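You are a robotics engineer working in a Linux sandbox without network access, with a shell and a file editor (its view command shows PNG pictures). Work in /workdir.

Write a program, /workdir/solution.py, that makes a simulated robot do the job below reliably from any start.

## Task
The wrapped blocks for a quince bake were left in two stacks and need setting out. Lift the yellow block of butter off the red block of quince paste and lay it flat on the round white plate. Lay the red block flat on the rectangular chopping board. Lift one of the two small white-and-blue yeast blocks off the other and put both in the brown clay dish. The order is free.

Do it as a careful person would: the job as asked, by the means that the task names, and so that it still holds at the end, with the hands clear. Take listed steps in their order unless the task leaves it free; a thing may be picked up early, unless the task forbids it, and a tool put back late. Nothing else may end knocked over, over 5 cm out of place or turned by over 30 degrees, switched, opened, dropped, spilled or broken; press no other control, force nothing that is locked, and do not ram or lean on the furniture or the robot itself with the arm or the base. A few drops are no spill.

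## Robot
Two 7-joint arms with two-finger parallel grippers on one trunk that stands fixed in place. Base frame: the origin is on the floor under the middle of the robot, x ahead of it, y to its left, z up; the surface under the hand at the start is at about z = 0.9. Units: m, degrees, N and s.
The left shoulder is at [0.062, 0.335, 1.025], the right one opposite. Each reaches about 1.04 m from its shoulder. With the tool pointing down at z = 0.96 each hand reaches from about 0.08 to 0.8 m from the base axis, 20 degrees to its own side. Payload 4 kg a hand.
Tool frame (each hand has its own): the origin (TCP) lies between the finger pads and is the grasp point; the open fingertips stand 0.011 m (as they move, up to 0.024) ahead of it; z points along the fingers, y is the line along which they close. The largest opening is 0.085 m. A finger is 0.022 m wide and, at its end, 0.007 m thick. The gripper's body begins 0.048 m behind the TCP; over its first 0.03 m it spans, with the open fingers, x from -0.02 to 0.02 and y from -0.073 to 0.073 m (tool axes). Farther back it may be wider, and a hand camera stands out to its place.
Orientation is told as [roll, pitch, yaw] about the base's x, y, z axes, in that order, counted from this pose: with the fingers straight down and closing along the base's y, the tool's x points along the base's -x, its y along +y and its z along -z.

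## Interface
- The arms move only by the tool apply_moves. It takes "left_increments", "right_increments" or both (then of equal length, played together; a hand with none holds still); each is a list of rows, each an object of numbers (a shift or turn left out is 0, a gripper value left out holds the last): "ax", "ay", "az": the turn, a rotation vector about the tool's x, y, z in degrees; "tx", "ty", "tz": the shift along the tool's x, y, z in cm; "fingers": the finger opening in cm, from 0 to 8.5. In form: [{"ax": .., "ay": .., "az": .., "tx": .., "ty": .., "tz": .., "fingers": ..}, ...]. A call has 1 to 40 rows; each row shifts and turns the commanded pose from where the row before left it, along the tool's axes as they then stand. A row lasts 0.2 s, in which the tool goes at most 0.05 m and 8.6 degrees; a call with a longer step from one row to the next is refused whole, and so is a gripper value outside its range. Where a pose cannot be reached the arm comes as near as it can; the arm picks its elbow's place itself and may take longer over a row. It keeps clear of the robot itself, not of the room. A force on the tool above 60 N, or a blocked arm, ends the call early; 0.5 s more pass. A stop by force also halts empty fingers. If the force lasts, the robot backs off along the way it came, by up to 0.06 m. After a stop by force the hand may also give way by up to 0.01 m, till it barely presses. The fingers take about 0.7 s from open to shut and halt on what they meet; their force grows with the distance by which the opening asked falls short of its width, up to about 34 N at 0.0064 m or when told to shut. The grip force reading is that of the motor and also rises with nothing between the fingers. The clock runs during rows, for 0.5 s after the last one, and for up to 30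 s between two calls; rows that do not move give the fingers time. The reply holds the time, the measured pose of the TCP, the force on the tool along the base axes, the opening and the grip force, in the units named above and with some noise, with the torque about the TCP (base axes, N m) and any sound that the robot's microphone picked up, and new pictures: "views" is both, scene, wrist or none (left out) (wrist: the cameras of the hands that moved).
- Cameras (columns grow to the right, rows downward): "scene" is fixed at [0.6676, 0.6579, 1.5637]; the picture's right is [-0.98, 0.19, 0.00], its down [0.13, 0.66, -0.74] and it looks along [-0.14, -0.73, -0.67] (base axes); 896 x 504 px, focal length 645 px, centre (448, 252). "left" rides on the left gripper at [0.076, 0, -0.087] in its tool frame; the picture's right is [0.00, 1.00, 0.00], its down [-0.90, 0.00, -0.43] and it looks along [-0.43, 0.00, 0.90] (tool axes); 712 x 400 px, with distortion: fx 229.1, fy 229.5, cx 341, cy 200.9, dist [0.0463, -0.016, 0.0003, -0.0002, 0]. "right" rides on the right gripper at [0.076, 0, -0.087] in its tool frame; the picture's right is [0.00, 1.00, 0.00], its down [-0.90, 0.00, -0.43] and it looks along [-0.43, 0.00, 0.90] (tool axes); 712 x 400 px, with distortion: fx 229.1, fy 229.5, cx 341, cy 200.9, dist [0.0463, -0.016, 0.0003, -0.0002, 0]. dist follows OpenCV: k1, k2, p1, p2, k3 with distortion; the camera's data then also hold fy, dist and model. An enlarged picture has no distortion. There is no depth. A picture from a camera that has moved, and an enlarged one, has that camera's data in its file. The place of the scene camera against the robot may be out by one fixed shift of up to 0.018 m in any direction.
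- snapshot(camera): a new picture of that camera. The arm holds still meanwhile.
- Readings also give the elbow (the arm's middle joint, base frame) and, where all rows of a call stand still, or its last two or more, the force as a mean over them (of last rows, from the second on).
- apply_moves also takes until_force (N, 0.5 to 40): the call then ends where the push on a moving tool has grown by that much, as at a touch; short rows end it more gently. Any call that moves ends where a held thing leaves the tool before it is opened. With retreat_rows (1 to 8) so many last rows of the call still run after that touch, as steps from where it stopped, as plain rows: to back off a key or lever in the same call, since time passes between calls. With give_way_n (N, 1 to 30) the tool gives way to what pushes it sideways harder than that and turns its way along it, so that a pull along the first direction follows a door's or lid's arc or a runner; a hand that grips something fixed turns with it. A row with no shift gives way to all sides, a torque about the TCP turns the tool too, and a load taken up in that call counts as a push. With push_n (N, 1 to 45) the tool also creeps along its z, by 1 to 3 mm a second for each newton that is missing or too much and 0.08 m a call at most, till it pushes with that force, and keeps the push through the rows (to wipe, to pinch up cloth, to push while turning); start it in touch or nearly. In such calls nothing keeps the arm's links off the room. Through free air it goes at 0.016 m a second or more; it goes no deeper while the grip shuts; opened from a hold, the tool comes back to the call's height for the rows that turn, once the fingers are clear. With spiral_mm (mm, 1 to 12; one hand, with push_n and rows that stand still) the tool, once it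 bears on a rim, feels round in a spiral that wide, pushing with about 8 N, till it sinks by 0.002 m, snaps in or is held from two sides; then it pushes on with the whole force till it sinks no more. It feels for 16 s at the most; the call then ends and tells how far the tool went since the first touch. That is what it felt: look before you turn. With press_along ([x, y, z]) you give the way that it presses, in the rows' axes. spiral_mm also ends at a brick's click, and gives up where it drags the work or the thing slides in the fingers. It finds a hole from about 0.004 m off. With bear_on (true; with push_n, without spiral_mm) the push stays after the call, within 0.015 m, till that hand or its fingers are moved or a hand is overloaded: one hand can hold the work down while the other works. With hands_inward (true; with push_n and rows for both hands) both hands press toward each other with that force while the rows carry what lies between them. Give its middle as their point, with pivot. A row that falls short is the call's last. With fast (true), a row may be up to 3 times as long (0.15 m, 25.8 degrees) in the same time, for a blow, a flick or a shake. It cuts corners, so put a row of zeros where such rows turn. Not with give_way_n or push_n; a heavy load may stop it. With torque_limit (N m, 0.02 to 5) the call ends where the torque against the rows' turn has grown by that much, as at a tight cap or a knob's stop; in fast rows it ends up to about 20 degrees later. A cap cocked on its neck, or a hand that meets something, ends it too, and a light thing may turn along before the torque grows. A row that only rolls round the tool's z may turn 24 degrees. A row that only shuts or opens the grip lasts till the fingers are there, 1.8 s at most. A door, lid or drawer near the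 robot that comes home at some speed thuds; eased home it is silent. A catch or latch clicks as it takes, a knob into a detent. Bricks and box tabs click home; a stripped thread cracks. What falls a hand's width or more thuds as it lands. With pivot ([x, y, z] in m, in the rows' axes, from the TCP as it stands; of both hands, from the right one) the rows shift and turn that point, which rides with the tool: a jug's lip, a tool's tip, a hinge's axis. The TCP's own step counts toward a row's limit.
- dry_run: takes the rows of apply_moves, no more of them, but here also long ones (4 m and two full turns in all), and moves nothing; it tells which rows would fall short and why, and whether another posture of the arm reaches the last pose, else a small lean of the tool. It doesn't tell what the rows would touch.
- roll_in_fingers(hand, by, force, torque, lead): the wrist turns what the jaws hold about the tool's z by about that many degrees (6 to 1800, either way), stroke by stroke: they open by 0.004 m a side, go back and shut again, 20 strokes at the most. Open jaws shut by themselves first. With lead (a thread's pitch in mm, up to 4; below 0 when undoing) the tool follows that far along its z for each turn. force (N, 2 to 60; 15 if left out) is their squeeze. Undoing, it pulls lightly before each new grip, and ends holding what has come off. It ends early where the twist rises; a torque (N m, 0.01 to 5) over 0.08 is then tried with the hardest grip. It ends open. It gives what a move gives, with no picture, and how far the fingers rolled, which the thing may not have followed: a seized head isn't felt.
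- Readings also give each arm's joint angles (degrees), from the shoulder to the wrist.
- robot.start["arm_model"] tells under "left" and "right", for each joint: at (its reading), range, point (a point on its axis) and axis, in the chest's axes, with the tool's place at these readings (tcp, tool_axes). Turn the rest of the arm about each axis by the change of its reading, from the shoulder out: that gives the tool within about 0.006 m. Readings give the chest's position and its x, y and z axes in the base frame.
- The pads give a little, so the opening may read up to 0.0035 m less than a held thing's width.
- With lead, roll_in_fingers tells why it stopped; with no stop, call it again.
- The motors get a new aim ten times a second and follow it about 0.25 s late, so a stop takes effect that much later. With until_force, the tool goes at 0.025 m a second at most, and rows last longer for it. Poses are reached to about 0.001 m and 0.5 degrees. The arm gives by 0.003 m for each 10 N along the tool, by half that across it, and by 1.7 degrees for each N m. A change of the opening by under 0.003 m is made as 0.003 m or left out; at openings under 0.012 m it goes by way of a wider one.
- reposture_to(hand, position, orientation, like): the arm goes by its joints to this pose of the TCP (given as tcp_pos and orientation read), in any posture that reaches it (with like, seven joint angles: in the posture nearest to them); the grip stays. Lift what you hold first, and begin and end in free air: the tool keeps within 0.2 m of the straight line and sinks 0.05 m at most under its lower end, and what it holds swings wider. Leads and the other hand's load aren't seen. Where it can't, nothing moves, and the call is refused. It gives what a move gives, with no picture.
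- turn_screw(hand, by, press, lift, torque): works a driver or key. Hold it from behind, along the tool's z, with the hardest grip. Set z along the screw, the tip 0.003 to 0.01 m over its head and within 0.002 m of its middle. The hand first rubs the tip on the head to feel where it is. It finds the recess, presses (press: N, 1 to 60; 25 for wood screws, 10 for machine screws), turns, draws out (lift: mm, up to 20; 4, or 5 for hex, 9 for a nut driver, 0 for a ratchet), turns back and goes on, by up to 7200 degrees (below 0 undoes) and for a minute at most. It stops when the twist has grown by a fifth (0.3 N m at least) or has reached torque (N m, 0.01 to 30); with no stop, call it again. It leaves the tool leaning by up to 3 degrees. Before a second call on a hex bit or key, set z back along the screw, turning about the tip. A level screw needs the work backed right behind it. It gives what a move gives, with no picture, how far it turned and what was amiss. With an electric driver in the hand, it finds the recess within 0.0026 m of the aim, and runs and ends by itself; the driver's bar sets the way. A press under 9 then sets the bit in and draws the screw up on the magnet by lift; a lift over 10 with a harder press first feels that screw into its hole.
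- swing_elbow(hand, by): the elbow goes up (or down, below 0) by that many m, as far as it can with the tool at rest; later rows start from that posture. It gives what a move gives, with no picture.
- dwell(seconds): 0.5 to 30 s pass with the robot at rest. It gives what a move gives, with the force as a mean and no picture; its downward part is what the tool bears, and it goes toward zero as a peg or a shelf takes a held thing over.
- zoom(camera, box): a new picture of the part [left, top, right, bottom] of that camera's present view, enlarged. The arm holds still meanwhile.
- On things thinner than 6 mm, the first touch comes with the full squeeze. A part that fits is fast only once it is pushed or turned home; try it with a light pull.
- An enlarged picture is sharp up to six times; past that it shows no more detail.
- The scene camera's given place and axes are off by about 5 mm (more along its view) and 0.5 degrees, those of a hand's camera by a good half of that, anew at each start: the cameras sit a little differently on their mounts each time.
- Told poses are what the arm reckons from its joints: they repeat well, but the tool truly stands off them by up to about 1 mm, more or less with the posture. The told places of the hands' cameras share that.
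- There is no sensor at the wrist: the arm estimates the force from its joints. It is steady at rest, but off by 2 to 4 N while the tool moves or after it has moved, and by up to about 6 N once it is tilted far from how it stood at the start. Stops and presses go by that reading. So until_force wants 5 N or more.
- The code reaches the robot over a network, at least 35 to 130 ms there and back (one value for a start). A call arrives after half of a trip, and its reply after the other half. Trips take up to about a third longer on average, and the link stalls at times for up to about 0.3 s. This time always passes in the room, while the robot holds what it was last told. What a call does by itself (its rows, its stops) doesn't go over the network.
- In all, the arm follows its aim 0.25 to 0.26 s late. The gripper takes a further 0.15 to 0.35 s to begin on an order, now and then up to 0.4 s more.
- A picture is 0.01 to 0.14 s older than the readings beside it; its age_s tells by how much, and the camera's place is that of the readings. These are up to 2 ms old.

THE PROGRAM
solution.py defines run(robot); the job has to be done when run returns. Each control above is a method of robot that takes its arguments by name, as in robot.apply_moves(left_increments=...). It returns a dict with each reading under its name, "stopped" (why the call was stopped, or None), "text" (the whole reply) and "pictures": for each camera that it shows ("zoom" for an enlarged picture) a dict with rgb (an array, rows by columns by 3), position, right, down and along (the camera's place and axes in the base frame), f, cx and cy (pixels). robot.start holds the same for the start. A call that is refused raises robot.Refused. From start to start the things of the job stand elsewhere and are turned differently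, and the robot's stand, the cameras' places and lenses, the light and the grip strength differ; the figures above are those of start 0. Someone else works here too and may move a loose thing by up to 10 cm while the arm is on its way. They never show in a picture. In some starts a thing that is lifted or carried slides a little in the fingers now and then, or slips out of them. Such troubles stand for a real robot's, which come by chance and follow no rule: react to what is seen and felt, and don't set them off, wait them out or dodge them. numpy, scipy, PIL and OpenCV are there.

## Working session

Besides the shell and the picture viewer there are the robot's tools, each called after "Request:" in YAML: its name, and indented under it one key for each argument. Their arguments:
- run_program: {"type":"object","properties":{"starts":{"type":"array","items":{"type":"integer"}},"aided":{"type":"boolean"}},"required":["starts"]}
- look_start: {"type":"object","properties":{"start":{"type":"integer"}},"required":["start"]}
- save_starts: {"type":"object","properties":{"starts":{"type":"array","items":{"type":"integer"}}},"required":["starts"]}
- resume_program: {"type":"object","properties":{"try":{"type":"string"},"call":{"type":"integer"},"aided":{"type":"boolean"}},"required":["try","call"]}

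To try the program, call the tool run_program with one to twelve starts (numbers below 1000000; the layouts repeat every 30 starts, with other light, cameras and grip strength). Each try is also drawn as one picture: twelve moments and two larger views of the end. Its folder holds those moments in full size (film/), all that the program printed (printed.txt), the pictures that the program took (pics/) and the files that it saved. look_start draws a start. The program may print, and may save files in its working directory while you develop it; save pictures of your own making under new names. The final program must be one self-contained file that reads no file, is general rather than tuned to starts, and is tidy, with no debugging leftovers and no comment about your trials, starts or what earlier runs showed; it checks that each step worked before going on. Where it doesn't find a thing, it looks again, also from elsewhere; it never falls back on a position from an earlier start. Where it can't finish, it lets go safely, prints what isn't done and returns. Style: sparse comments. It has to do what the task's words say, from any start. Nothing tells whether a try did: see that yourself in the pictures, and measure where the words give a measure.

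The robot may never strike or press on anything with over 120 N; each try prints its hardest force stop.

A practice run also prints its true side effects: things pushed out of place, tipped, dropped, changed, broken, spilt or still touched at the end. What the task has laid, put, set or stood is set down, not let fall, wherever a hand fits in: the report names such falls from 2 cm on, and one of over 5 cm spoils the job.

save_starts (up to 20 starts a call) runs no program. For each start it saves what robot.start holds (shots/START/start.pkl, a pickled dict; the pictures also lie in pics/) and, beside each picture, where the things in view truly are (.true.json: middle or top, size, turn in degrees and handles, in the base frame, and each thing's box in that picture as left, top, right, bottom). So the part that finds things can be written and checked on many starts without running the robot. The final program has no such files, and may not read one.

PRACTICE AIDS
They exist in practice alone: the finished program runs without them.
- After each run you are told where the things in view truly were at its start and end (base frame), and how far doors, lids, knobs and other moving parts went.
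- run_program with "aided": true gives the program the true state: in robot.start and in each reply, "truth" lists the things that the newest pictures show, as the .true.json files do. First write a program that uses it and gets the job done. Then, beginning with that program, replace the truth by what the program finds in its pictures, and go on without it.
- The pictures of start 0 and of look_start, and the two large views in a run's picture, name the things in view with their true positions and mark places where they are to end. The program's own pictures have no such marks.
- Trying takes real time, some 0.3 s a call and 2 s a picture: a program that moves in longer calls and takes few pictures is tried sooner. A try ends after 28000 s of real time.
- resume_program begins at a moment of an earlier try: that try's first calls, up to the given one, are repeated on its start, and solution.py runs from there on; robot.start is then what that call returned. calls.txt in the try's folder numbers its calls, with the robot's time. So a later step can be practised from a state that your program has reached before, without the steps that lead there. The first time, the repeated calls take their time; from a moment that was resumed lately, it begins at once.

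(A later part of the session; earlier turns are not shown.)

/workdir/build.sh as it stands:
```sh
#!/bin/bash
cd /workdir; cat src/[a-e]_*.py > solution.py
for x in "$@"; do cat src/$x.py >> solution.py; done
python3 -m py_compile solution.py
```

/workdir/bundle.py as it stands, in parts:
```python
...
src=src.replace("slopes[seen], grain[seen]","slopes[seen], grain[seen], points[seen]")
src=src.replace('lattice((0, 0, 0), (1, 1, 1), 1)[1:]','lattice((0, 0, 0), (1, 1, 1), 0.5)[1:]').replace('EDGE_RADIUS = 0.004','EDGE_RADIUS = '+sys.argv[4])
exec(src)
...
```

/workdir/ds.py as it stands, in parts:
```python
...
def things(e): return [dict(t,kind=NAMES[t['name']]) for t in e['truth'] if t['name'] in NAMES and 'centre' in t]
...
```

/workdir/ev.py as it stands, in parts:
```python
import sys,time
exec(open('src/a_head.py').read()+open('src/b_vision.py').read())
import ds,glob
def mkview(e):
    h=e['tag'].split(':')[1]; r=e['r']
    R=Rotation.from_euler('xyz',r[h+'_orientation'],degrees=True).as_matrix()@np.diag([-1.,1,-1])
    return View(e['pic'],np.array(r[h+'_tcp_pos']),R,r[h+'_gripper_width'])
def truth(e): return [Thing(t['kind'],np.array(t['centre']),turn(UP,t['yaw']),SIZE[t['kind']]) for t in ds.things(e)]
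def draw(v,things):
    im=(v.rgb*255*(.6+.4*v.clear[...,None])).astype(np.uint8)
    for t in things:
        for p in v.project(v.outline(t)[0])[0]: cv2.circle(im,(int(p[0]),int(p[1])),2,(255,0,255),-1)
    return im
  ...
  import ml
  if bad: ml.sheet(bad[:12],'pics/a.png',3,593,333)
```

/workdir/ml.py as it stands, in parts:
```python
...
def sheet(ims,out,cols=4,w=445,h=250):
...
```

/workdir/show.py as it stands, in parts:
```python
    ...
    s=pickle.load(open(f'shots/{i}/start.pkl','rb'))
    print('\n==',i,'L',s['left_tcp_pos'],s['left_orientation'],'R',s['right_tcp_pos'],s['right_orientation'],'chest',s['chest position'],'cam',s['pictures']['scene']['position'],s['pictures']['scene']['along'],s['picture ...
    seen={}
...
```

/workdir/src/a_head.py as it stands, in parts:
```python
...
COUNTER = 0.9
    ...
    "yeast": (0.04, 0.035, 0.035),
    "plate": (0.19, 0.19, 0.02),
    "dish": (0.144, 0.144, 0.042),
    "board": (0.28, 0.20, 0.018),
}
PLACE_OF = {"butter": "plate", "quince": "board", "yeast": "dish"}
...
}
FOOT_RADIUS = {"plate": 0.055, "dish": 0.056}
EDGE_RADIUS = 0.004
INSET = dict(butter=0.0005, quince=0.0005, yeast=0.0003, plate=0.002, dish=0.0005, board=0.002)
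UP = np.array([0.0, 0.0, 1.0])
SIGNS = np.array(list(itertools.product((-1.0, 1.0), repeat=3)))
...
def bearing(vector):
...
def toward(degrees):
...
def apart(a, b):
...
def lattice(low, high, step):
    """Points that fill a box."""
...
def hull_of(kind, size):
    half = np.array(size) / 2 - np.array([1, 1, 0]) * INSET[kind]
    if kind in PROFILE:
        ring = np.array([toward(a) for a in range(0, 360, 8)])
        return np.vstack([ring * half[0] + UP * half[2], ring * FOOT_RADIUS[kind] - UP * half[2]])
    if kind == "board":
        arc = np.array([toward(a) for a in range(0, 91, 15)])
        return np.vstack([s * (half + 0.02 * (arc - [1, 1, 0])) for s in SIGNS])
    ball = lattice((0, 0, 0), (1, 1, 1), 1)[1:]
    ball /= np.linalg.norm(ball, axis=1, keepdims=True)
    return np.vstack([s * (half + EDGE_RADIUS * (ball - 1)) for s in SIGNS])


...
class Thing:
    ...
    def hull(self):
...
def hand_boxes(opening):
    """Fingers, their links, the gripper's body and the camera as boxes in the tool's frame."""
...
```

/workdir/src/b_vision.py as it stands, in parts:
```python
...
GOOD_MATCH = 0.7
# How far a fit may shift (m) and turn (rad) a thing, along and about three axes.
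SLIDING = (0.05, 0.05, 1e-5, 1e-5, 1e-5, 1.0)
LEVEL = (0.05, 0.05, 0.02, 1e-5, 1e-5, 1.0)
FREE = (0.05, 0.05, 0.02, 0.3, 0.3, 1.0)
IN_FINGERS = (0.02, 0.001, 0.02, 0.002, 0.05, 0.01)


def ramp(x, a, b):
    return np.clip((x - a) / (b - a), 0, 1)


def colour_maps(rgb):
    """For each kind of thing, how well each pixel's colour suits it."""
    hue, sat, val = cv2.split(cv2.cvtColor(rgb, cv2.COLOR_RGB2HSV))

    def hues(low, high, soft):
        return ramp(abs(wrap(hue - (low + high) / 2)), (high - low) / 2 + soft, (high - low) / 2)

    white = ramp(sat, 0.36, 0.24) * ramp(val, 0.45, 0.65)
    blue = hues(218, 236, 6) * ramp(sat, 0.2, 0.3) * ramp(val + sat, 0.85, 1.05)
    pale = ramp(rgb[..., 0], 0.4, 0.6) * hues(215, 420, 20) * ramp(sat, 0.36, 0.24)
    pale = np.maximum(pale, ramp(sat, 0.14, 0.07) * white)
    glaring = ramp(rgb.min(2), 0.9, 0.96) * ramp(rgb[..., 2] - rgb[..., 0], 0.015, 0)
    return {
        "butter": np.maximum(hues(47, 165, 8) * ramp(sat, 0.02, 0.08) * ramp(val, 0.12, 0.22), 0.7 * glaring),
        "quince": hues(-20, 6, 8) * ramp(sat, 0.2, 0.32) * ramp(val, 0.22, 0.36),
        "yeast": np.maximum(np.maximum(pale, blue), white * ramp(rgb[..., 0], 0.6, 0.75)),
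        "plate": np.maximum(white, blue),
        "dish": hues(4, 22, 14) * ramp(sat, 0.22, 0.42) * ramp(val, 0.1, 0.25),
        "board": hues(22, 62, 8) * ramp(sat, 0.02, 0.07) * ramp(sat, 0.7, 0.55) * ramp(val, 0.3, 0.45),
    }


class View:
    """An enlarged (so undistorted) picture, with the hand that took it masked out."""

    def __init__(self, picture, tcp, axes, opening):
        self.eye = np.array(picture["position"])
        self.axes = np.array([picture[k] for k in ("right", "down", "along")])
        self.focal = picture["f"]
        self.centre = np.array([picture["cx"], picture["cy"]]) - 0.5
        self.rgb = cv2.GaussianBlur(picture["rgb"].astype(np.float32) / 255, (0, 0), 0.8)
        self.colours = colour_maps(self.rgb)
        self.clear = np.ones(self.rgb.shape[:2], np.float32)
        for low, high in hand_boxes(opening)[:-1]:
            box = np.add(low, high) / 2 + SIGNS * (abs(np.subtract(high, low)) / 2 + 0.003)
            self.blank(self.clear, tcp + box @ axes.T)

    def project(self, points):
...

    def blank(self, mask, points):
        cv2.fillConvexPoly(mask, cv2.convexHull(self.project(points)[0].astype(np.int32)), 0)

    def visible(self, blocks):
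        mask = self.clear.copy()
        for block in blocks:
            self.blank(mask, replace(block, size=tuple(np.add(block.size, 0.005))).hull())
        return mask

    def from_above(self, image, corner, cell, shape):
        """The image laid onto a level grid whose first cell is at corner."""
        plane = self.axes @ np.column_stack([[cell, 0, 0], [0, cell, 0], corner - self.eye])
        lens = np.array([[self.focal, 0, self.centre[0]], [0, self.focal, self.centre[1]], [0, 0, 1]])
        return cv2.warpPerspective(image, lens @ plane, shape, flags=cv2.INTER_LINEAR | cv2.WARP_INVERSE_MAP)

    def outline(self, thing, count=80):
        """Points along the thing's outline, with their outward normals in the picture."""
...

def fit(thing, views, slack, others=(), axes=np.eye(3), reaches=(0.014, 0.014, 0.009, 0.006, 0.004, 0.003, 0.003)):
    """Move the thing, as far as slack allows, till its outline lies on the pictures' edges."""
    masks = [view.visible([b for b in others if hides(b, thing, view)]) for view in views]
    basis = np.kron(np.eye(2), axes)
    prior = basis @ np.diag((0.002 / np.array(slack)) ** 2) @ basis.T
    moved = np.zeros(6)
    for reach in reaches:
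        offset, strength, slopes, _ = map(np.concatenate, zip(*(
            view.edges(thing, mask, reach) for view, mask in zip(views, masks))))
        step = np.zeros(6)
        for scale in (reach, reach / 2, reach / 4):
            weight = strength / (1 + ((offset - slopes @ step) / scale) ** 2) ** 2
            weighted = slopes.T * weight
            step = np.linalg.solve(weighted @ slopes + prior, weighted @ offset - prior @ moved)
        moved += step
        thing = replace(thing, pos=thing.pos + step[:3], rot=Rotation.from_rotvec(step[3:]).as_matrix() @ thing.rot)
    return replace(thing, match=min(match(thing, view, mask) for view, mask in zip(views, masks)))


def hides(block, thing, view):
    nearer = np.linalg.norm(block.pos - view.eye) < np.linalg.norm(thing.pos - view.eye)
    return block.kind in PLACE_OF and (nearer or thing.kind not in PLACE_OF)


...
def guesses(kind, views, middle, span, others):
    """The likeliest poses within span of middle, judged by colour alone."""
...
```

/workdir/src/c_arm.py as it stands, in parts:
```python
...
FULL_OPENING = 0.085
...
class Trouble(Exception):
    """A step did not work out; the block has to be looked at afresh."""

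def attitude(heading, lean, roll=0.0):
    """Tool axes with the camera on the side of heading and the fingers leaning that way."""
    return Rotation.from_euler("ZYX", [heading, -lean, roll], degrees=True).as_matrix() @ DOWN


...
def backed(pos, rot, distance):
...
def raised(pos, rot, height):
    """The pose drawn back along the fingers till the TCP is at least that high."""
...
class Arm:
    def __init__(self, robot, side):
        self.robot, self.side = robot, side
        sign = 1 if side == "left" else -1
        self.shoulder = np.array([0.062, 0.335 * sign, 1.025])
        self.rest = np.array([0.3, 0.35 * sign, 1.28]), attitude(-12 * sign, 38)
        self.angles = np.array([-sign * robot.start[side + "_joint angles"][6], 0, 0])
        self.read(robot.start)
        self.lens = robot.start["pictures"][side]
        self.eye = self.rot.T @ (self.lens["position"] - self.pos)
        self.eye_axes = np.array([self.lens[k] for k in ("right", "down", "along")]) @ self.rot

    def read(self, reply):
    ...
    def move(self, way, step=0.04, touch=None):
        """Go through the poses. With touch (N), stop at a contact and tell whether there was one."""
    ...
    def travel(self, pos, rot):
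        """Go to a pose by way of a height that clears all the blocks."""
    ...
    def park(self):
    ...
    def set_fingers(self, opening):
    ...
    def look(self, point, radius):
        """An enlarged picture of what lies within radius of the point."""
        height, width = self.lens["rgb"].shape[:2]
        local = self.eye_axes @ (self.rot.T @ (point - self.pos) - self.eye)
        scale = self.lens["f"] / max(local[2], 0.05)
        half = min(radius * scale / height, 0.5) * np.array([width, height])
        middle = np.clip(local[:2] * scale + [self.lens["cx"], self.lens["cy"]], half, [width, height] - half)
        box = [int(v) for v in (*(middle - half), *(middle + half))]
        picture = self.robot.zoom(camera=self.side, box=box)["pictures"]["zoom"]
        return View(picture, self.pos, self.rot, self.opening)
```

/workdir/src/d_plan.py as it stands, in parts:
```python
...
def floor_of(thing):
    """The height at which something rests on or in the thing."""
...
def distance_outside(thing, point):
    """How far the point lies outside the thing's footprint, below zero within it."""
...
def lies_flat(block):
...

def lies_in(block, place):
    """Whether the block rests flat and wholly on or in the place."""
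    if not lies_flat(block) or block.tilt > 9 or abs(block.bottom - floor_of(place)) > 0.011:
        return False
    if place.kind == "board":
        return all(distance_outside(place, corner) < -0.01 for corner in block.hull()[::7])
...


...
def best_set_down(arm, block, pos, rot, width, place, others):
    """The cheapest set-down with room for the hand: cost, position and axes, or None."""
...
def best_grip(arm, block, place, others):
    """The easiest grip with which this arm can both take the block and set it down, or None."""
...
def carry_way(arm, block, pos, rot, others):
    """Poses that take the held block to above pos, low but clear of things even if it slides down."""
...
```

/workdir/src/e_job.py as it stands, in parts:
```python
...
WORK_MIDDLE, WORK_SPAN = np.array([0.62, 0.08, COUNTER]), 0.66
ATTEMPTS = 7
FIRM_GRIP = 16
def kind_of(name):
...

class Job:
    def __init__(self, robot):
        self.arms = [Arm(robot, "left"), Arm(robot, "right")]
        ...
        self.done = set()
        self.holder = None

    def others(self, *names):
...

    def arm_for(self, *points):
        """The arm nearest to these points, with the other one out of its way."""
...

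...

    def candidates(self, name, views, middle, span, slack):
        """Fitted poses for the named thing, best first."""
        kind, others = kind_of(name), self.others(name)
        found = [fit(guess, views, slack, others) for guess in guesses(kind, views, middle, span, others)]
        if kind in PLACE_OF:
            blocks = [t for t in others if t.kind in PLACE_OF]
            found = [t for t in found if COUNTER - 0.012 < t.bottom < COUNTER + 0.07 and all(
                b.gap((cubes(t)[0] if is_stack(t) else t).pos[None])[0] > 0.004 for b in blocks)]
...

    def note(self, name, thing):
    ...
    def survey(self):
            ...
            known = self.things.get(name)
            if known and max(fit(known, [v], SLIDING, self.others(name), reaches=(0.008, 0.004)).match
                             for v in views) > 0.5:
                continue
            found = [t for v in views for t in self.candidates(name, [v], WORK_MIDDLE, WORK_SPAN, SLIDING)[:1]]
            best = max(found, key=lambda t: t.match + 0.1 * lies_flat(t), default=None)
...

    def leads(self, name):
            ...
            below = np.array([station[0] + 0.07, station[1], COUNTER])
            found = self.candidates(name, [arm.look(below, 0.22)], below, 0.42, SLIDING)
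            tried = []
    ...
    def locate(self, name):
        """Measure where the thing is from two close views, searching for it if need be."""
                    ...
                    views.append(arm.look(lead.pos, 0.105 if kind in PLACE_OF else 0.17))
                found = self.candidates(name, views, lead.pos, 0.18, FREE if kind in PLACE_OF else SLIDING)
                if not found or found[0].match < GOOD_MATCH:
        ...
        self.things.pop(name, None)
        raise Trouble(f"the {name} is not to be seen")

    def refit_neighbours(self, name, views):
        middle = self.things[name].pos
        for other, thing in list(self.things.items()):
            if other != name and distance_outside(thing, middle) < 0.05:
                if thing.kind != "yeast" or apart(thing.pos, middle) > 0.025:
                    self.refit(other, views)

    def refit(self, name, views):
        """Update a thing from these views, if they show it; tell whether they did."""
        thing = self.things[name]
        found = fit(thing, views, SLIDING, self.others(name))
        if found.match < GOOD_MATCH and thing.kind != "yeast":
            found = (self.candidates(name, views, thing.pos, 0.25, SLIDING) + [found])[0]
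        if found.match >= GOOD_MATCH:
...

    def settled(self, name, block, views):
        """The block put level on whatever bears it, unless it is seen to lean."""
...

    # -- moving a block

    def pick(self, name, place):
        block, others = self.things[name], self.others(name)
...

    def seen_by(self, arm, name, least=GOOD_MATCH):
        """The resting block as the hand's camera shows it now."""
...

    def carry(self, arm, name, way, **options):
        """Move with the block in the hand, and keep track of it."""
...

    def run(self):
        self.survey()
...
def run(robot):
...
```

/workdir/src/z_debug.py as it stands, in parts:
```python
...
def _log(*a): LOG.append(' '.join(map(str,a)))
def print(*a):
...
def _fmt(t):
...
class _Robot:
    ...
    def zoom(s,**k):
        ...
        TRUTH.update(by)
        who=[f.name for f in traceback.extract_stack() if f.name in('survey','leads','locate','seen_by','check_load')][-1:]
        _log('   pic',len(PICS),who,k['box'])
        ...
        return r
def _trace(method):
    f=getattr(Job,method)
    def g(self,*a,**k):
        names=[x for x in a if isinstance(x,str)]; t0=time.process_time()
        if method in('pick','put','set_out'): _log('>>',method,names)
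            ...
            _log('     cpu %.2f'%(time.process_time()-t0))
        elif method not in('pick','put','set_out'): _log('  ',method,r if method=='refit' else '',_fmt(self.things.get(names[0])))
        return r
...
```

```bash
cd /workdir && python3 - <<'E'
def sub(path, pairs):
    s=open(path).read()
    for a,b in pairs:
        assert s.count(a)==1,(path,a,s.count(a))
        s=s.replace(a,b)
    open(path,'w').write(s)
sub('src/a_head.py',[
('"plate": (0.19, 0.19, 0.02)','"plate": (0.189, 0.189, 0.015)'),
('"dish": (0.144, 0.144, 0.042)','"dish": (0.143, 0.143, 0.04)'),
('"board": (0.28, 0.20, 0.018)','"board": (0.279, 0.199, 0.017)'),
('EDGE_RADIUS = 0.004\nINSET = dict(butter=0.0005, quince=0.0005, yeast=0.0003, plate=0.002, dish=0.0005, board=0.002)\n','EDGE_RADIUS = 0.0072\n'),
('half = np.array(size) / 2 - np.array([1, 1, 0]) * INSET[kind]','half = np.array(size) / 2'),
('lattice((0, 0, 0), (1, 1, 1), 1)[1:]','lattice((0, 0, 0), (1, 1, 1), 0.5)[1:]'),
('FOOT_RADIUS = {"plate": 0.055, "dish": 0.056}','FOOT_RADIUS = {"plate": 0.055, "dish": 0.06}'),
])
sub('src/b_vision.py',[
('''SLIDING = (0.05, 0.05, 1e-5, 1e-5, 1e-5, 1.0)
LEVEL = (0.05, 0.05, 0.02, 1e-5, 1e-5, 1.0)
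FREE = (0.05, 0.05, 0.02, 0.3, 0.3, 1.0)
IN_FINGERS = (0.02, 0.001, 0.02, 0.002, 0.05, 0.01)
''','''SLIDING = (0.05, 0.05, 1e-5, 1e-5, 1e-5, 1.0)
NEARLY_SLIDING = (0.05, 0.05, 0.003, 1e-5, 1e-5, 1.0)
LEVEL = (0.05, 0.05, 0.02, 1e-5, 1e-5, 1.0)
FREE = (0.05, 0.05, 0.02, 0.2, 0.2, 1.0)
IN_FINGERS = (0.005, 0.002, 0.01, 0.002, 0.02, 0.01)
# How far from the outline (m) edges are sought, in each round of a fit.
COARSE = (0.014, 0.012, 0.007)
FINE = (0.006, 0.005, 0.004, 0.003, 0.003)
'''),
('''    pale = ramp(rgb[..., 0], 0.4, 0.6) * hues(215, 420, 20) * ramp(sat, 0.36, 0.24)
    pale = np.maximum(pale, ramp(sat, 0.14, 0.07) * white)
''','''    pale = ramp(rgb[..., 0], 0.4, 0.6) * hues(215, 420, 20) * ramp(sat, 0.36, 0.24)
    pale = np.maximum(pale, ramp(sat, 0.24, 0.14) * ramp(val, 0.22, 0.4))
'''),
('''    def __init__(self, picture, tcp, axes, opening):
        self.eye = np.array(picture["position"])
        self.axes = np.array([picture[k] for k in ("right", "down", "along")])
''','''    def __init__(self, picture, tcp, axes, opening, trim):
        self.axes = np.array([picture[k] for k in ("right", "down", "along")])
        self.eye = picture["position"] + trim * self.axes[2]
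'''),
('''        self.clear = np.ones(self.rgb.shape[:2], np.float32)
        for low, high in hand_boxes(opening)[:-1]:
            box = np.add(low, high) / 2 + SIGNS * (abs(np.subtract(high, low)) / 2 + 0.003)
            self.blank(self.clear, tcp + box @ axes.T)
''','''        self.tcp, self.across, self.opening = tcp, axes[:, 1], opening
        *self.fingers, self.palm, _ = (
            tcp + (np.add(low, high) / 2 + SIGNS * (abs(np.subtract(high, low)) / 2 + 0.003)) @ axes.T
            for low, high in hand_boxes(opening))
'''),
('''    def blank(self, mask, points):
        cv2.fillConvexPoly(mask, cv2.convexHull(self.project(points)[0].astype(np.int32)), 0)

    def visible(self, blocks):
        mask = self.clear.copy()
        for block in blocks:
            self.blank(mask, replace(block, size=tuple(np.add(block.size, 0.005))).hull())
        return mask
''','''    def visible(self, blocks, thing=None):
        """Where the picture is not covered by these blocks or the hand. Fingers don't hide a thing between them."""
        covers = [self.palm] + [replace(b, size=tuple(np.add(b.size, 0.005))).hull() for b in blocks]
        if thing is None or abs((thing.hull() - self.tcp) @ self.across).max() > self.opening / 2 + 0.008:
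            covers += self.fingers
        mask = np.ones(self.rgb.shape[:2], np.float32)
        for points in covers:
            cv2.fillConvexPoly(mask, cv2.convexHull(self.project(points)[0].astype(np.int32)), 0)
        return mask
'''),
('''def fit(thing, views, slack, others=(), axes=np.eye(3), reaches=(0.014, 0.014, 0.009, 0.006, 0.004, 0.003, 0.003)):''',
 '''def fit(thing, views, slack, others=(), reaches=FINE, axes=np.eye(3)):'''),
('hides(b, thing, view)]) for view in views]','hides(b, thing, view)], thing) for view in views]'),
('''def hides(block, thing, view):''','''def at_height(thing, height, view):
    """The thing moved along the camera's axis, where a camera errs most, to that height."""
    along = view.axes[2]
    return replace(thing, pos=thing.pos + along * (height - thing.pos[2]) / along[2])


def slid(thing, views, others):
    """The thing fitted to the views at the height that it has."""
    found = fit(fit(thing, views, SLIDING, others, COARSE), views, NEARLY_SLIDING, others)
    return at_height(found, thing.pos[2], views[-1])


def posed(guess, views, others):
    """The block fitted in height too, and leaning if that suits the views clearly better."""
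    start = fit(guess, views, SLIDING, others, COARSE)
    level = fit(start, views, LEVEL, others)
    if not 0.2 < level.match < 0.92:
        return level
    leaning = fit(level, views, FREE, others, COARSE[2:] + FINE)
    return leaning if leaning.tilt > 5 and leaning.match > level.match + 0.06 else level


def hides(block, thing, view):'''),
])
sub('src/c_arm.py',[
('''        self.eye = self.rot.T''','''        self.trim = 0.0
        self.eye = self.rot.T'''),
('self.rot, self.opening)','self.rot, self.opening, self.trim)'),
])
sub('src/e_job.py',[
('''    def candidates(self, name, views, middle, span, slack):''','''    def candidates(self, name, views, middle, span, fitter=slid):'''),
('[fit(guess, views, slack, others) for guess','[fitter(guess, views, others) for guess'),
('COUNTER - 0.012 < t.bottom','COUNTER - 0.014 < t.bottom'),
('''max(fit(known, [v], SLIDING, self.others(name), reaches=(0.008, 0.004)).match
                             for v in views) > 0.5:''','''max(fit(known, [v], NEARLY_SLIDING, self.others(name)).match for v in views) > 0.5:'''),
('WORK_MIDDLE, WORK_SPAN, SLIDING)','WORK_MIDDLE, WORK_SPAN)'),
('below, 0.42, SLIDING)','below, 0.42)'),
('0.18, FREE if kind in PLACE_OF else SLIDING)','0.18, posed if kind in PLACE_OF else slid)'),
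('''                    if kind in PLACE_OF:
                        self.note(name, self.settled(name, lead, views))
''','''                    if kind in PLACE_OF:
                        self.note(name, self.settled(name, lead, views[-1]))
'''),
('''        raise Trouble(f"the {name} is not to be seen")''','''        raise Lost(f"the {name} is not to be seen")'''),
('''        middle = self.things[name].pos
        for other, thing in list(self.things.items()):
            if other != name and distance_outside(thing, middle) < 0.05:
                if thing.kind != "yeast" or apart(thing.pos, middle) > 0.025:
                    self.refit(other, views)
''','''        middle = self.things[name].pos
        for other, thing in list(self.things.items()):
            if other != name and distance_outside(thing, middle) < 0.05:
                if thing.kind != "yeast" or apart(thing.pos, middle) > 0.025:
                    self.refit(other, views)
        if name == "butter" and "quince" not in self.things:
            for thing in self.candidates("quince", views, middle, 0.15)[:1]:
                if thing.match >= GOOD_MATCH:
                    self.note("quince", thing)
'''),
('found = fit(thing, views, SLIDING, self.others(name))\n        if found.match < GOOD','found = slid(thing, views, self.others(name))\n        if found.match < GOOD'),
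('thing.pos, 0.25, SLIDING)','thing.pos, 0.25)'),
])
s=open('src/e_job.py').read()
a=s.index('    def settled('); b=s.index('    # -- moving a block')
s=s[:a]+'''    def settled(self, name, block, view):
        """The block put at the height of whatever bears it, if it lies level just there."""
        floors = [floor_of(t) for t in self.others(name) if distance_outside(t, block.pos) < 0]
        drop = block.bottom - max([COUNTER] + [floor for floor in floors if floor < block.bottom + 0.013])
        return block if block.tilt > 1 or abs(drop) > 0.013 else at_height(block, block.pos[2] - drop, view)

'''+s[b:]
a=s.index('    def seen_by('); b=s.index('    def carry(')
s=s[:a]+'''    def seen_by(self, arm, name):
        """The resting block as the hand's camera shows it now. Its known height trims the camera's range."""
        block, others = self.things[name], self.others(name)
        view = arm.look(block.pos, 0.085)
        found = fit(fit(block, [view], SLIDING, others, COARSE[1:]), [view], LEVEL, others)
        if found.match < GOOD_MATCH - 0.1 or abs(found.pos[2] - block.pos[2]) > 0.016:
            raise Trouble(f"the {name} is not where it was")
        seen = self.things[name] = at_height(found, block.pos[2], view)
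        arm.trim = np.clip(arm.trim + (seen.pos - found.pos) @ view.axes[2], -0.012, 0.012)
        return seen

'''+s[b:]
open('src/e_job.py','w').write(s)
sub('src/c_arm.py',[('''def attitude(''','''class Lost(Trouble):
    """A search for a thing did not find it."""


def attitude(''')])
sub('ev.py',[("r[h+'_gripper_width'])","r[h+'_gripper_width'],0.)"),("v.clear[...,None]","v.visible([])[...,None]")])
E
```

```text
(no output)
```

```bash
cd /workdir && python3 - <<'E'
s=open('src/e_job.py').read()
a=s.index('    def pick('); b=s.index('    def seen_by(')
s=s[:a]+'''    def pick(self, name):
        block, place, others = self.things[name], self.place_for(name), self.others(name)
        for arm in sorted(self.arms, key=lambda a: max(apart(t.pos, a.shoulder) for t in (block, place))):
            grip = best_grip(arm, block, place, others)
            if grip:
                break
        else:
            raise Trouble(f"there is no room to grip the {name}")
        next(a for a in self.arms if a is not arm).park()
        arm.set_fingers(grip.opening)
        arm.travel(*raised(grip.pos, grip.rot, block.top + 0.03))

        seen = self.seen_by(arm, name)
        if apart(seen.pos, block.pos) > 0.012:
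            raise Trouble(f"the {name} has moved")
        spin = seen.rot @ block.rot.T
        pos, rot = seen.pos + spin @ (grip.pos - block.pos), spin @ grip.rot
        arm.move([raised(pos, rot, block.top + 0.028)])
        if arm.move([(pos, rot)], step=0.005, touch=8):
            if np.linalg.norm(arm.pos - pos) > 0.012:
                raise Trouble(f"the fingers met something on their way to the {name}")
            arm.move([backed(arm.pos, arm.rot, 0.003)])
        aimed, seen = seen, self.seen_by(arm, name)
        if apart(seen.pos, aimed.pos) > 0.007:
            raise Trouble(f"the {name} has moved")

        centred = arm.rot.T @ (seen.pos - arm.pos) * [1, 0, 1]
        self.load = Load(arm, name, replace(seen, pos=centred, rot=arm.rot.T @ seen.rot), grip.width)
        for overlap in (0.006, 0.009, 0.012, 0.016):
            arm.set_fingers(grip.width - overlap)
            if arm.squeeze > FIRM_GRIP:
                break
        if abs(arm.opening - grip.width + 0.001) > 0.0045 or arm.squeeze < 8:
            raise Trouble(f"the fingers did not close on the {name}")

'''+s[b:]
a=s.index('    def carry('); b=s.index('    def run(self)')
s=s[:a]+'''    def carry(self, way, **options):
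        """Move with the block in the hand, and keep track of it."""
        load = self.load
        try:
            touched = load.arm.move(way, **options)
        finally:
            self.things[load.name] = load.block()
        if load.arm.squeeze < 3:
            raise Trouble(f"the {load.name} has slipped out")
        return touched

    def check_load(self):
        """See how the block sits in the fingers, and where its place is now."""
        arm, name, firm = self.load.arm, self.load.name, self.load.block(slid=False)
        view = arm.look(firm.pos - 0.03 * UP + 0.02 * toward(arm.angles[0]), 0.13)
        seen = max((fit(replace(firm, pos=firm.pos - sunk * UP), [view], IN_FINGERS, axes=arm.rot)
                    for sunk in (0, 0.009, 0.018, 0.027)), key=lambda t: t.match)
        if seen.match > GOOD_MATCH - 0.1 and seen.top > arm.pos[2] - 0.03:
            self.load.update(seen)
        self.things[name] = self.load.block()
        if lies_flat(firm):
            before = self.place_for(name).pos
            self.refit(PLACE_OF[firm.kind], [view])
            for other in self.done:
                if kind_of(other) == firm.kind:
                    self.things[other].pos = self.things[other].pos + self.place_for(name).pos - before
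                    self.refit(other, [view])

    def put(self):
        load, arm, name = self.load, self.load.arm, self.load.name
        checked = False
        for _ in range(8):
            block, others = load.block(), self.others(name)
            plan = best_set_down(arm, block, arm.pos, arm.rot, load.width, self.place_for(name), others)
            if not plan:
                raise Trouble(f"there is no room to set the {name} down")
            _, pos, rot = plan
            if not checked or apart(pos, arm.pos) > 0.006:
                self.carry(carry_way(arm, block, pos, rot, others), step=0.031)
                self.check_load()
                checked = True
                continue
            beyond = 0.012 + max(load.block(slid=False).bottom - block.bottom, 0)
            self.carry([(np.append(pos[:2], arm.pos[2]), rot)])
            touched = (self.carry([(pos + 0.01 * UP, rot)], step=0.005, touch=7)
                       or self.carry([(pos - beyond * UP, rot)], step=0.002, touch=6))
            self.check_load()
            rests = any(lies_in(load.block(slid), self.place_for(name), 15) for slid in (True, False))
            if touched and (rests or not lies_flat(block)):
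                self.let_go()
                return
            checked = False
        raise Trouble(f"the {name} did not come to rest on its place")

    def let_go(self):
        arm, self.load = self.load.arm, None
        arm.set_fingers(arm.opening + 0.012)
        arm.move([backed(arm.pos, arm.rot, 0.06)], step=0.015)
        arm.set_fingers(FULL_OPENING)

    def recover(self):
        """Leave the hand empty and clear, after lowering whatever it still holds."""
        if self.load:
            arm = self.load.arm
            if arm.squeeze >= 3:
                self.carry([(np.append(arm.pos[:2], COUNTER + 0.015), arm.rot)], step=0.003, touch=6)
            self.let_go()

    def is_set_out(self, name):
        block, place = self.things[name], self.place_for(name)
        leaves_room = name != "first yeast" or "second yeast" in self.done or apart(block.pos, place.pos) > 0.015
        return lies_in(block, place) and leaves_room

    def can_grip(self, name):
        return any(best_grip(arm, self.things[name], self.place_for(name), self.others(name)) for arm in self.arms)

    def set_out(self, name):
        """Bring the block to its place and see it there. One that fell there is set down anew."""
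        place = PLACE_OF[kind_of(name)]
        fell, searches = False, 0
        for attempt in range(ATTEMPTS + 1):
            try:
                self.recover()
                if place not in self.things:
                    self.locate(place)
                self.locate(name)
                if self.is_set_out(name) and not (fell and self.can_grip(name)):
                    self.done.add(name)
                    return
                if attempt < ATTEMPTS:
                    self.pick(name)
                    fell = True
                    self.put()
                    fell = False
            except Trouble as trouble:
                print(f"{name}: {trouble}")
                searches += isinstance(trouble, Lost)
                if searches == 2:
                    return

'''+s[b:]
s=s.replace('''        self.holder = None
''','''        self.load = None
''')
s=s.replace('''    def arm_for(''','''    def place_for(self, name):
        return self.things[PLACE_OF[kind_of(name)]]

    def arm_for(''')
s=s.replace('''class Job:''','''class Load:
    """A block in the fingers, with its pose in the tool's frame as gripped and as last seen."""

    def __init__(self, arm, name, gripped, width):
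        self.arm, self.name, self.width = arm, name, width
        self.gripped = self.seen = gripped

    def block(self, slid=True):
        local = self.seen if slid else self.gripped
        return replace(local, pos=self.arm.pos + self.arm.rot @ local.pos, rot=self.arm.rot @ local.rot)

    def update(self, seen):
        local = replace(seen, pos=self.arm.rot.T @ (seen.pos - self.arm.pos), rot=self.arm.rot.T @ seen.rot)
        shift = np.linalg.norm(local.hull() - self.gripped.hull(), axis=1).max()
        self.seen = local if shift > 0.006 else self.gripped


class Job:''')
open('src/e_job.py','w').write(s)
s=open('src/d_plan.py').read()
s=s.replace("def lies_in(block, place):","def lies_in(block, place, tilt=9):").replace("block.tilt > 9 or","block.tilt > tilt or")
open('src/d_plan.py','w').write(s)
s=open('src/z_debug.py').read()
s=s.replace("names=[x for x in a if isinstance(x,str)];","names=[x for x in a if isinstance(x,str)] or ([self.load.name] if self.load else []);")
s=s.replace("_fmt(self.things.get(names[0])))","_fmt(self.things.get(names[0])),'trim',[round(x.trim*1000,1) for x in self.arms] if method=='seen_by' else '')")
s=s.replace("def _trace(","_upd=Load.update\ndef _u(self,seen): _log('   in-hand',_fmt(seen)); _upd(self,seen)\nLoad.update=_u\ndef _trace(")
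open('src/z_debug.py','w').write(s)
E
./build.sh z_debug
cat > /tmp/d.py <<'E'
import sys; sys.path.insert(0,'.')
from ev import *
L=ds.load('runs/008_start11/log.pkl')
V=[mkview(L[i]) for i in (39,40)]; T=truth(L[40]); 
for g in guesses('yeast',V,(.5186,-.094),.18,[]):
    f=posed(g,V,[]); print(g.pos.round(3),g.size,g.upright_axis,round(bearing(g.rot[:,1])),'->',f.pos.round(3),round(f.tilt),round(f.bottom,3),round(f.match,2))
for i in (26,27,46,47,48,49):
    v=mkview(L[i]); t=min([t for t in truth(L[i]) if t.kind=='yeast'],key=lambda t:np.linalg.norm(t.pos-v.tcp))
    e=L[i]; R=Rotation.from_euler('xyz',e['r']['right_orientation'],degrees=True).as_matrix()@np.diag([-1.,1,-1])
    print(i,[(((f.pos-t.pos)*1000).round().tolist(),round(f.match,2)) for f in (fit(replace(t,pos=t.pos-s*UP),[v],IN_FINGERS,axes=R) for s in (0,.009,.018,.027))])
E
python3 /tmp/d.py
```

```text
[ 0.513 -0.094  0.923] (0.04, 0.035, 0.035) 0 90 -> [ 0.519 -0.094  0.914] 19 0.891 0.79
[ 0.516 -0.094  0.921] (0.04, 0.035, 0.035) 2 180 -> [ 0.519 -0.095  0.914] 0 0.897 0.95
[ 0.591 -0.067  0.921] (0.04, 0.035, 0.035) 2 180 -> [ 0.599 -0.065  0.924] 0 0.907 0.46
[ 0.588 -0.07   0.923] (0.04, 0.035, 0.035) 0 90 -> [ 0.598 -0.068  0.93 ] 6 0.909 0.47
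[ 0.51  -0.097  0.943] (0.04, 0.035, 0.035) 2 90 -> [ 0.512 -0.096  0.945] 0 0.928 0.59
[ 0.51  -0.097  0.945] (0.04, 0.035, 0.035) 0 90 -> [ 0.519 -0.092  0.912] 0 0.892 0.73
[ 0.507 -0.097  0.938] (0.04, 0.035, 0.07) 2 90 -> [ 0.516 -0.095  0.93 ] 8 0.893 0.53
[ 0.582 -0.073  0.945] (0.04, 0.035, 0.035) 0 90 -> [ 0.596 -0.069  0.938] 8 0.917 0.52
[ 0.576 -0.07   0.943] (0.04, 0.035, 0.035) 2 90 -> [ 0.597 -0.068  0.936] 0 0.918 0.44
[ 0.546 -0.244  0.923] (0.04, 0.035, 0.035) 0 120 -> [ 0.545 -0.247  0.923] 0 0.903 0.18
26 [([1.0, -1.0, 0.0], 0.65), ([1.0, -1.0, -1.0], 0.65), ([-0.0, 0.0, -26.0], 0.6), ([-1.0, 1.0, -29.0], 0.62)]
27 [([1.0, -1.0, 1.0], 0.58), ([-1.0, -0.0, -3.0], 0.57), ([0.0, -0.0, -25.0], 0.53), ([-1.0, -0.0, -28.0], 0.54)]
46 [([1.0, -1.0, 2.0], 0.6), ([-0.0, -1.0, -0.0], 0.61), ([-1.0, 1.0, -27.0], 0.61), ([-2.0, 1.0, -29.0], 0.63)]
47 [([1.0, -1.0, 1.0], 0.67), ([1.0, -1.0, -0.0], 0.66), ([0.0, -0.0, -24.0], 0.58), ([-0.0, 0.0, -27.0], 0.59)]
48 [([1.0, -1.0, 1.0], 0.61), ([1.0, -1.0, -1.0], 0.6), ([-0.0, 1.0, -27.0], 0.6), ([-1.0, 2.0, -29.0], 0.62)]
49 [([1.0, -1.0, 1.0], 0.67), ([0.0, -1.0, 0.0], 0.67), ([-0.0, -0.0, -23.0], 0.57), ([-1.0, 0.0, -26.0], 0.57)]
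```

```bash
cd /workdir && cat > /tmp/d.py <<'E'
import sys; sys.path.insert(0,'.')
from ev import *
import ml
L=ds.load('runs/008_start11/log.pkl'); ims=[]
for i in (46,47):
    v=mkview(L[i]); t=min([t for t in truth(L[i]) if t.kind=='yeast'],key=lambda t:np.linalg.norm(t.pos-v.tcp))
    e=L[i]; R=Rotation.from_euler('xyz',e['r']['right_orientation'],degrees=True).as_matrix()@np.diag([-1.,1,-1])
    c=v.project(t.pos[None])[0][0].astype(int); k=4
    crop=lambda im: cv2.resize(np.ascontiguousarray(im[c[1]-110:c[1]+110,c[0]-130:c[0]+130]),None,fx=2,fy=2)
    for s in (0,.027):
        f=fit(replace(t,pos=t.pos-s*UP),[v],IN_FINGERS,axes=R); im=(np.clip(v.rgb*1.5,0,1)*255).astype(np.uint8)
        for p in v.project(v.outline(f)[0])[0]: cv2.circle(im,(int(p[0]),int(p[1])),1,(255,0,255),-1)
        ims.append((crop(im),str(s)))
    ims.append((crop(np.repeat((v.colours['yeast']*255).astype(np.uint8)[...,None],3,2)),'c'))
    print(v.rgb[c[1]+45,c[0]-30:c[0]+70:10].round(2))
ml.sheet(ims,'pics/a.png',3,520,440)
E
python3 /tmp/d.py
```

```text
[[0.07 0.07 0.13]
 [0.1  0.06 0.09]
 [0.27 0.15 0.13]
 [0.49 0.3  0.23]
 [0.32 0.19 0.17]
 [0.15 0.09 0.11]
 [0.12 0.12 0.17]
 [0.1  0.17 0.25]
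 [0.06 0.07 0.09]
 [0.1  0.13 0.16]]
[[0.58 0.66 0.73]
 [0.62 0.7  0.78]
 [0.67 0.74 0.82]
 [0.76 0.8  0.86]
 [0.78 0.81 0.86]
 [0.73 0.77 0.82]
 [0.7  0.73 0.78]
 [0.61 0.62 0.65]
 [0.41 0.38 0.39]
 [0.23 0.23 0.25]]
```

View /workdir/pics/a.png

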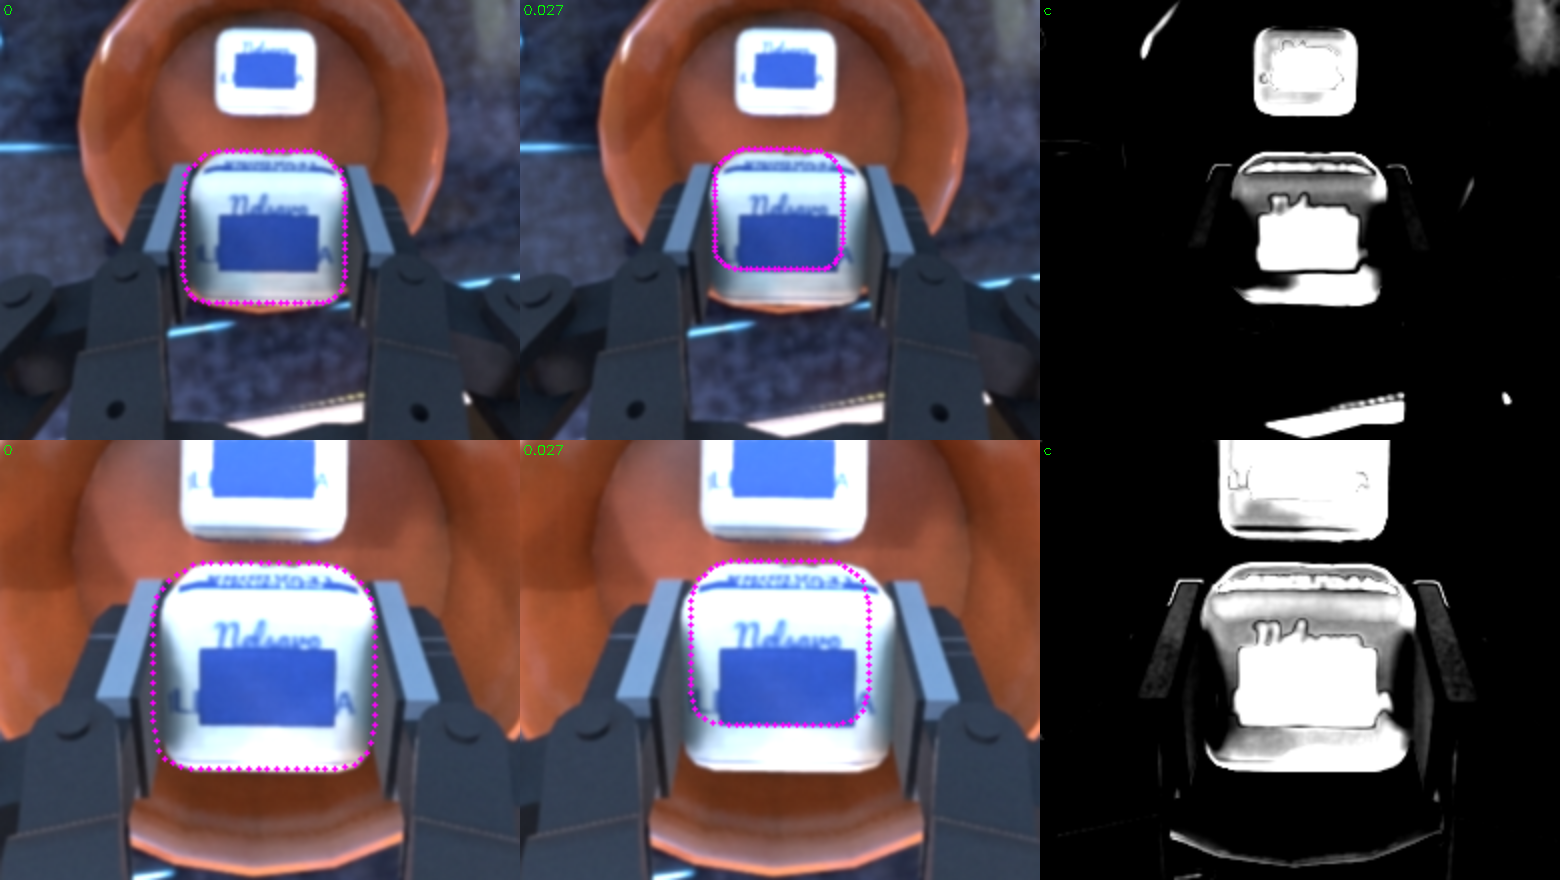

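```bash
cd /workdir && cat > sub.py <<'E'
def sub(path, pairs):
    s=open(path).read()
    for a,b in pairs:
        assert s.count(a)==1,(path,a,s.count(a))
        s=s.replace(a,b)
    open(path,'w').write(s)
def cut(path, start, end, new):
    s=open(path).read(); a=s.index(start); b=s.index(end,a) if end else len(s)
    open(path,'w').write(s[:a]+new+s[b:])
E
python3 - <<'E'
from sub import *
sub('src/b_vision.py',[
('IN_FINGERS = (0.005, 0.002, 0.01, 0.002, 0.02, 0.01)\n',''),
(', reaches=FINE, axes=np.eye(3)):',', reaches=FINE):'),
('''    basis = np.kron(np.eye(2), axes)
    prior = basis @ np.diag((0.002 / np.array(slack)) ** 2) @ basis.T
''','''    prior = np.diag((0.002 / np.array(slack)) ** 2)
'''),
('ramp(sat, 0.24, 0.14) * ramp(val, 0.22, 0.4))','ramp(sat, 0.3, 0.2) * ramp(val, 0.42, 0.58))'),
('''    def from_above(''','''    def patterns(self, patches):
        """What the picture shows at each patch of points, freed of brightness and contrast."""
        pixels = self.project(patches.reshape(-1, 3))[0].reshape(len(patches), -1, 2).astype(np.float32)
        shades = np.sqrt(cv2.remap(self.rgb, pixels, None, cv2.INTER_LINEAR))
        shades = (shades - shades.mean(1, keepdims=True)).reshape(len(patches), -1)
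        return shades / (np.linalg.norm(shades, axis=1, keepdims=True) + 1e-6)

    def from_above('''),
])
cut('src/e_job.py','class Load:','class Job:','''class Load:
    """A block in the fingers. The print on its top, as seen when gripped, tells if it slides."""

    def __init__(self, arm, name, block, width):
        self.arm, self.name, self.width = arm, name, width
        self.local = replace(block, pos=(block.pos - arm.pos) @ arm.rot * [1, 0, 1], rot=arm.rot.T @ block.rot)
        self.slide = np.zeros(3)
        self.face = self.pattern = None

    def block(self, slid=True):
        pos = self.arm.pos + self.arm.rot @ (self.local.pos + slid * self.slide)
        return replace(self.local, pos=pos, rot=self.arm.rot @ self.local.rot)

    def look(self):
        return self.arm.look(self.block(slid=False).pos - 0.03 * UP + 0.02 * toward(self.arm.angles[0]), 0.13)

    def remember(self):
        block, view = self.block(), self.look()
        k, half = block.upright_axis, np.array(block.size) / 2
        low, high = EDGE_RADIUS / 2 - half, half - EDGE_RADIUS / 2
        low[k] = high[k] = half[k] * np.sign(block.rot[2, k])
        face = (block.pos + lattice(low, high, half[0] / 18) @ block.rot.T - self.arm.pos) @ self.arm.rot
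        self.face = face[face[:, 0] > -0.03]
        self.pattern = view.patterns(self.arm.pos + self.face[None] @ self.arm.rot.T)[0]

    def watch(self, view):
        ahead, down = lattice((-0.012, -0.004), (0.012, 0.032), 0.001).T
        slides = np.outer(ahead, toward(self.arm.angles[0])) - np.outer(down, UP)
        likeness = view.patterns(self.arm.pos + self.face @ self.arm.rot.T + slides[:, None]) @ self.pattern
        unslid = likeness[np.hypot(ahead, down) < 0.003].max()
        if likeness.max() > 0.6:
            self.slide = slides[likeness.argmax()] @ self.arm.rot * (likeness.max() > unslid + 0.04)


''')
sub('src/e_job.py',[
('''        centred = arm.rot.T @ (seen.pos - arm.pos) * [1, 0, 1]
        self.load = Load(arm, name, replace(seen, pos=centred, rot=arm.rot.T @ seen.rot), grip.width)
''','''        self.load = Load(arm, name, seen, grip.width)
'''),
('''did not close on the {name}")
''','''did not close on the {name}")
        self.load.remember()
'''),
])
cut('src/e_job.py','        arm, name, firm = self.load.arm','            for other in self.done','''        name, view = self.load.name, self.load.look()
        self.load.watch(view)
        block = self.things[name] = self.load.block()
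        if lies_flat(block):
            before = self.place_for(name).pos
            self.refit(PLACE_OF[block.kind], [view])
''')
sub('src/e_job.py',[('== firm.kind','== block.kind')])
cut('src/z_debug.py','_upd=Load.update','def _trace(','''_pat=View.patterns
def _p(self,patches):
    r=_pat(self,patches); _p.last=r; return r
View.patterns=_p
_w=Load.watch
def _u(self,view):
    _w(self,view); l=_p.last@self.pattern; g=lattice((-0.012, -0.004), (0.012, 0.032), 0.001)
    _log('   in-hand best %.2f at'%l.max(),(g[l.argmax()]*1000).round(),'unslid %.2f'%l[np.hypot(*g.T)<.003].max())
Load.watch=_u
''')
sub('src/z_debug.py',[("'seen_by','check_load')][-1:]","'seen_by','check_load','remember')][-1:]")])
E
./build.sh z_debug
```

```text
(no output)
```

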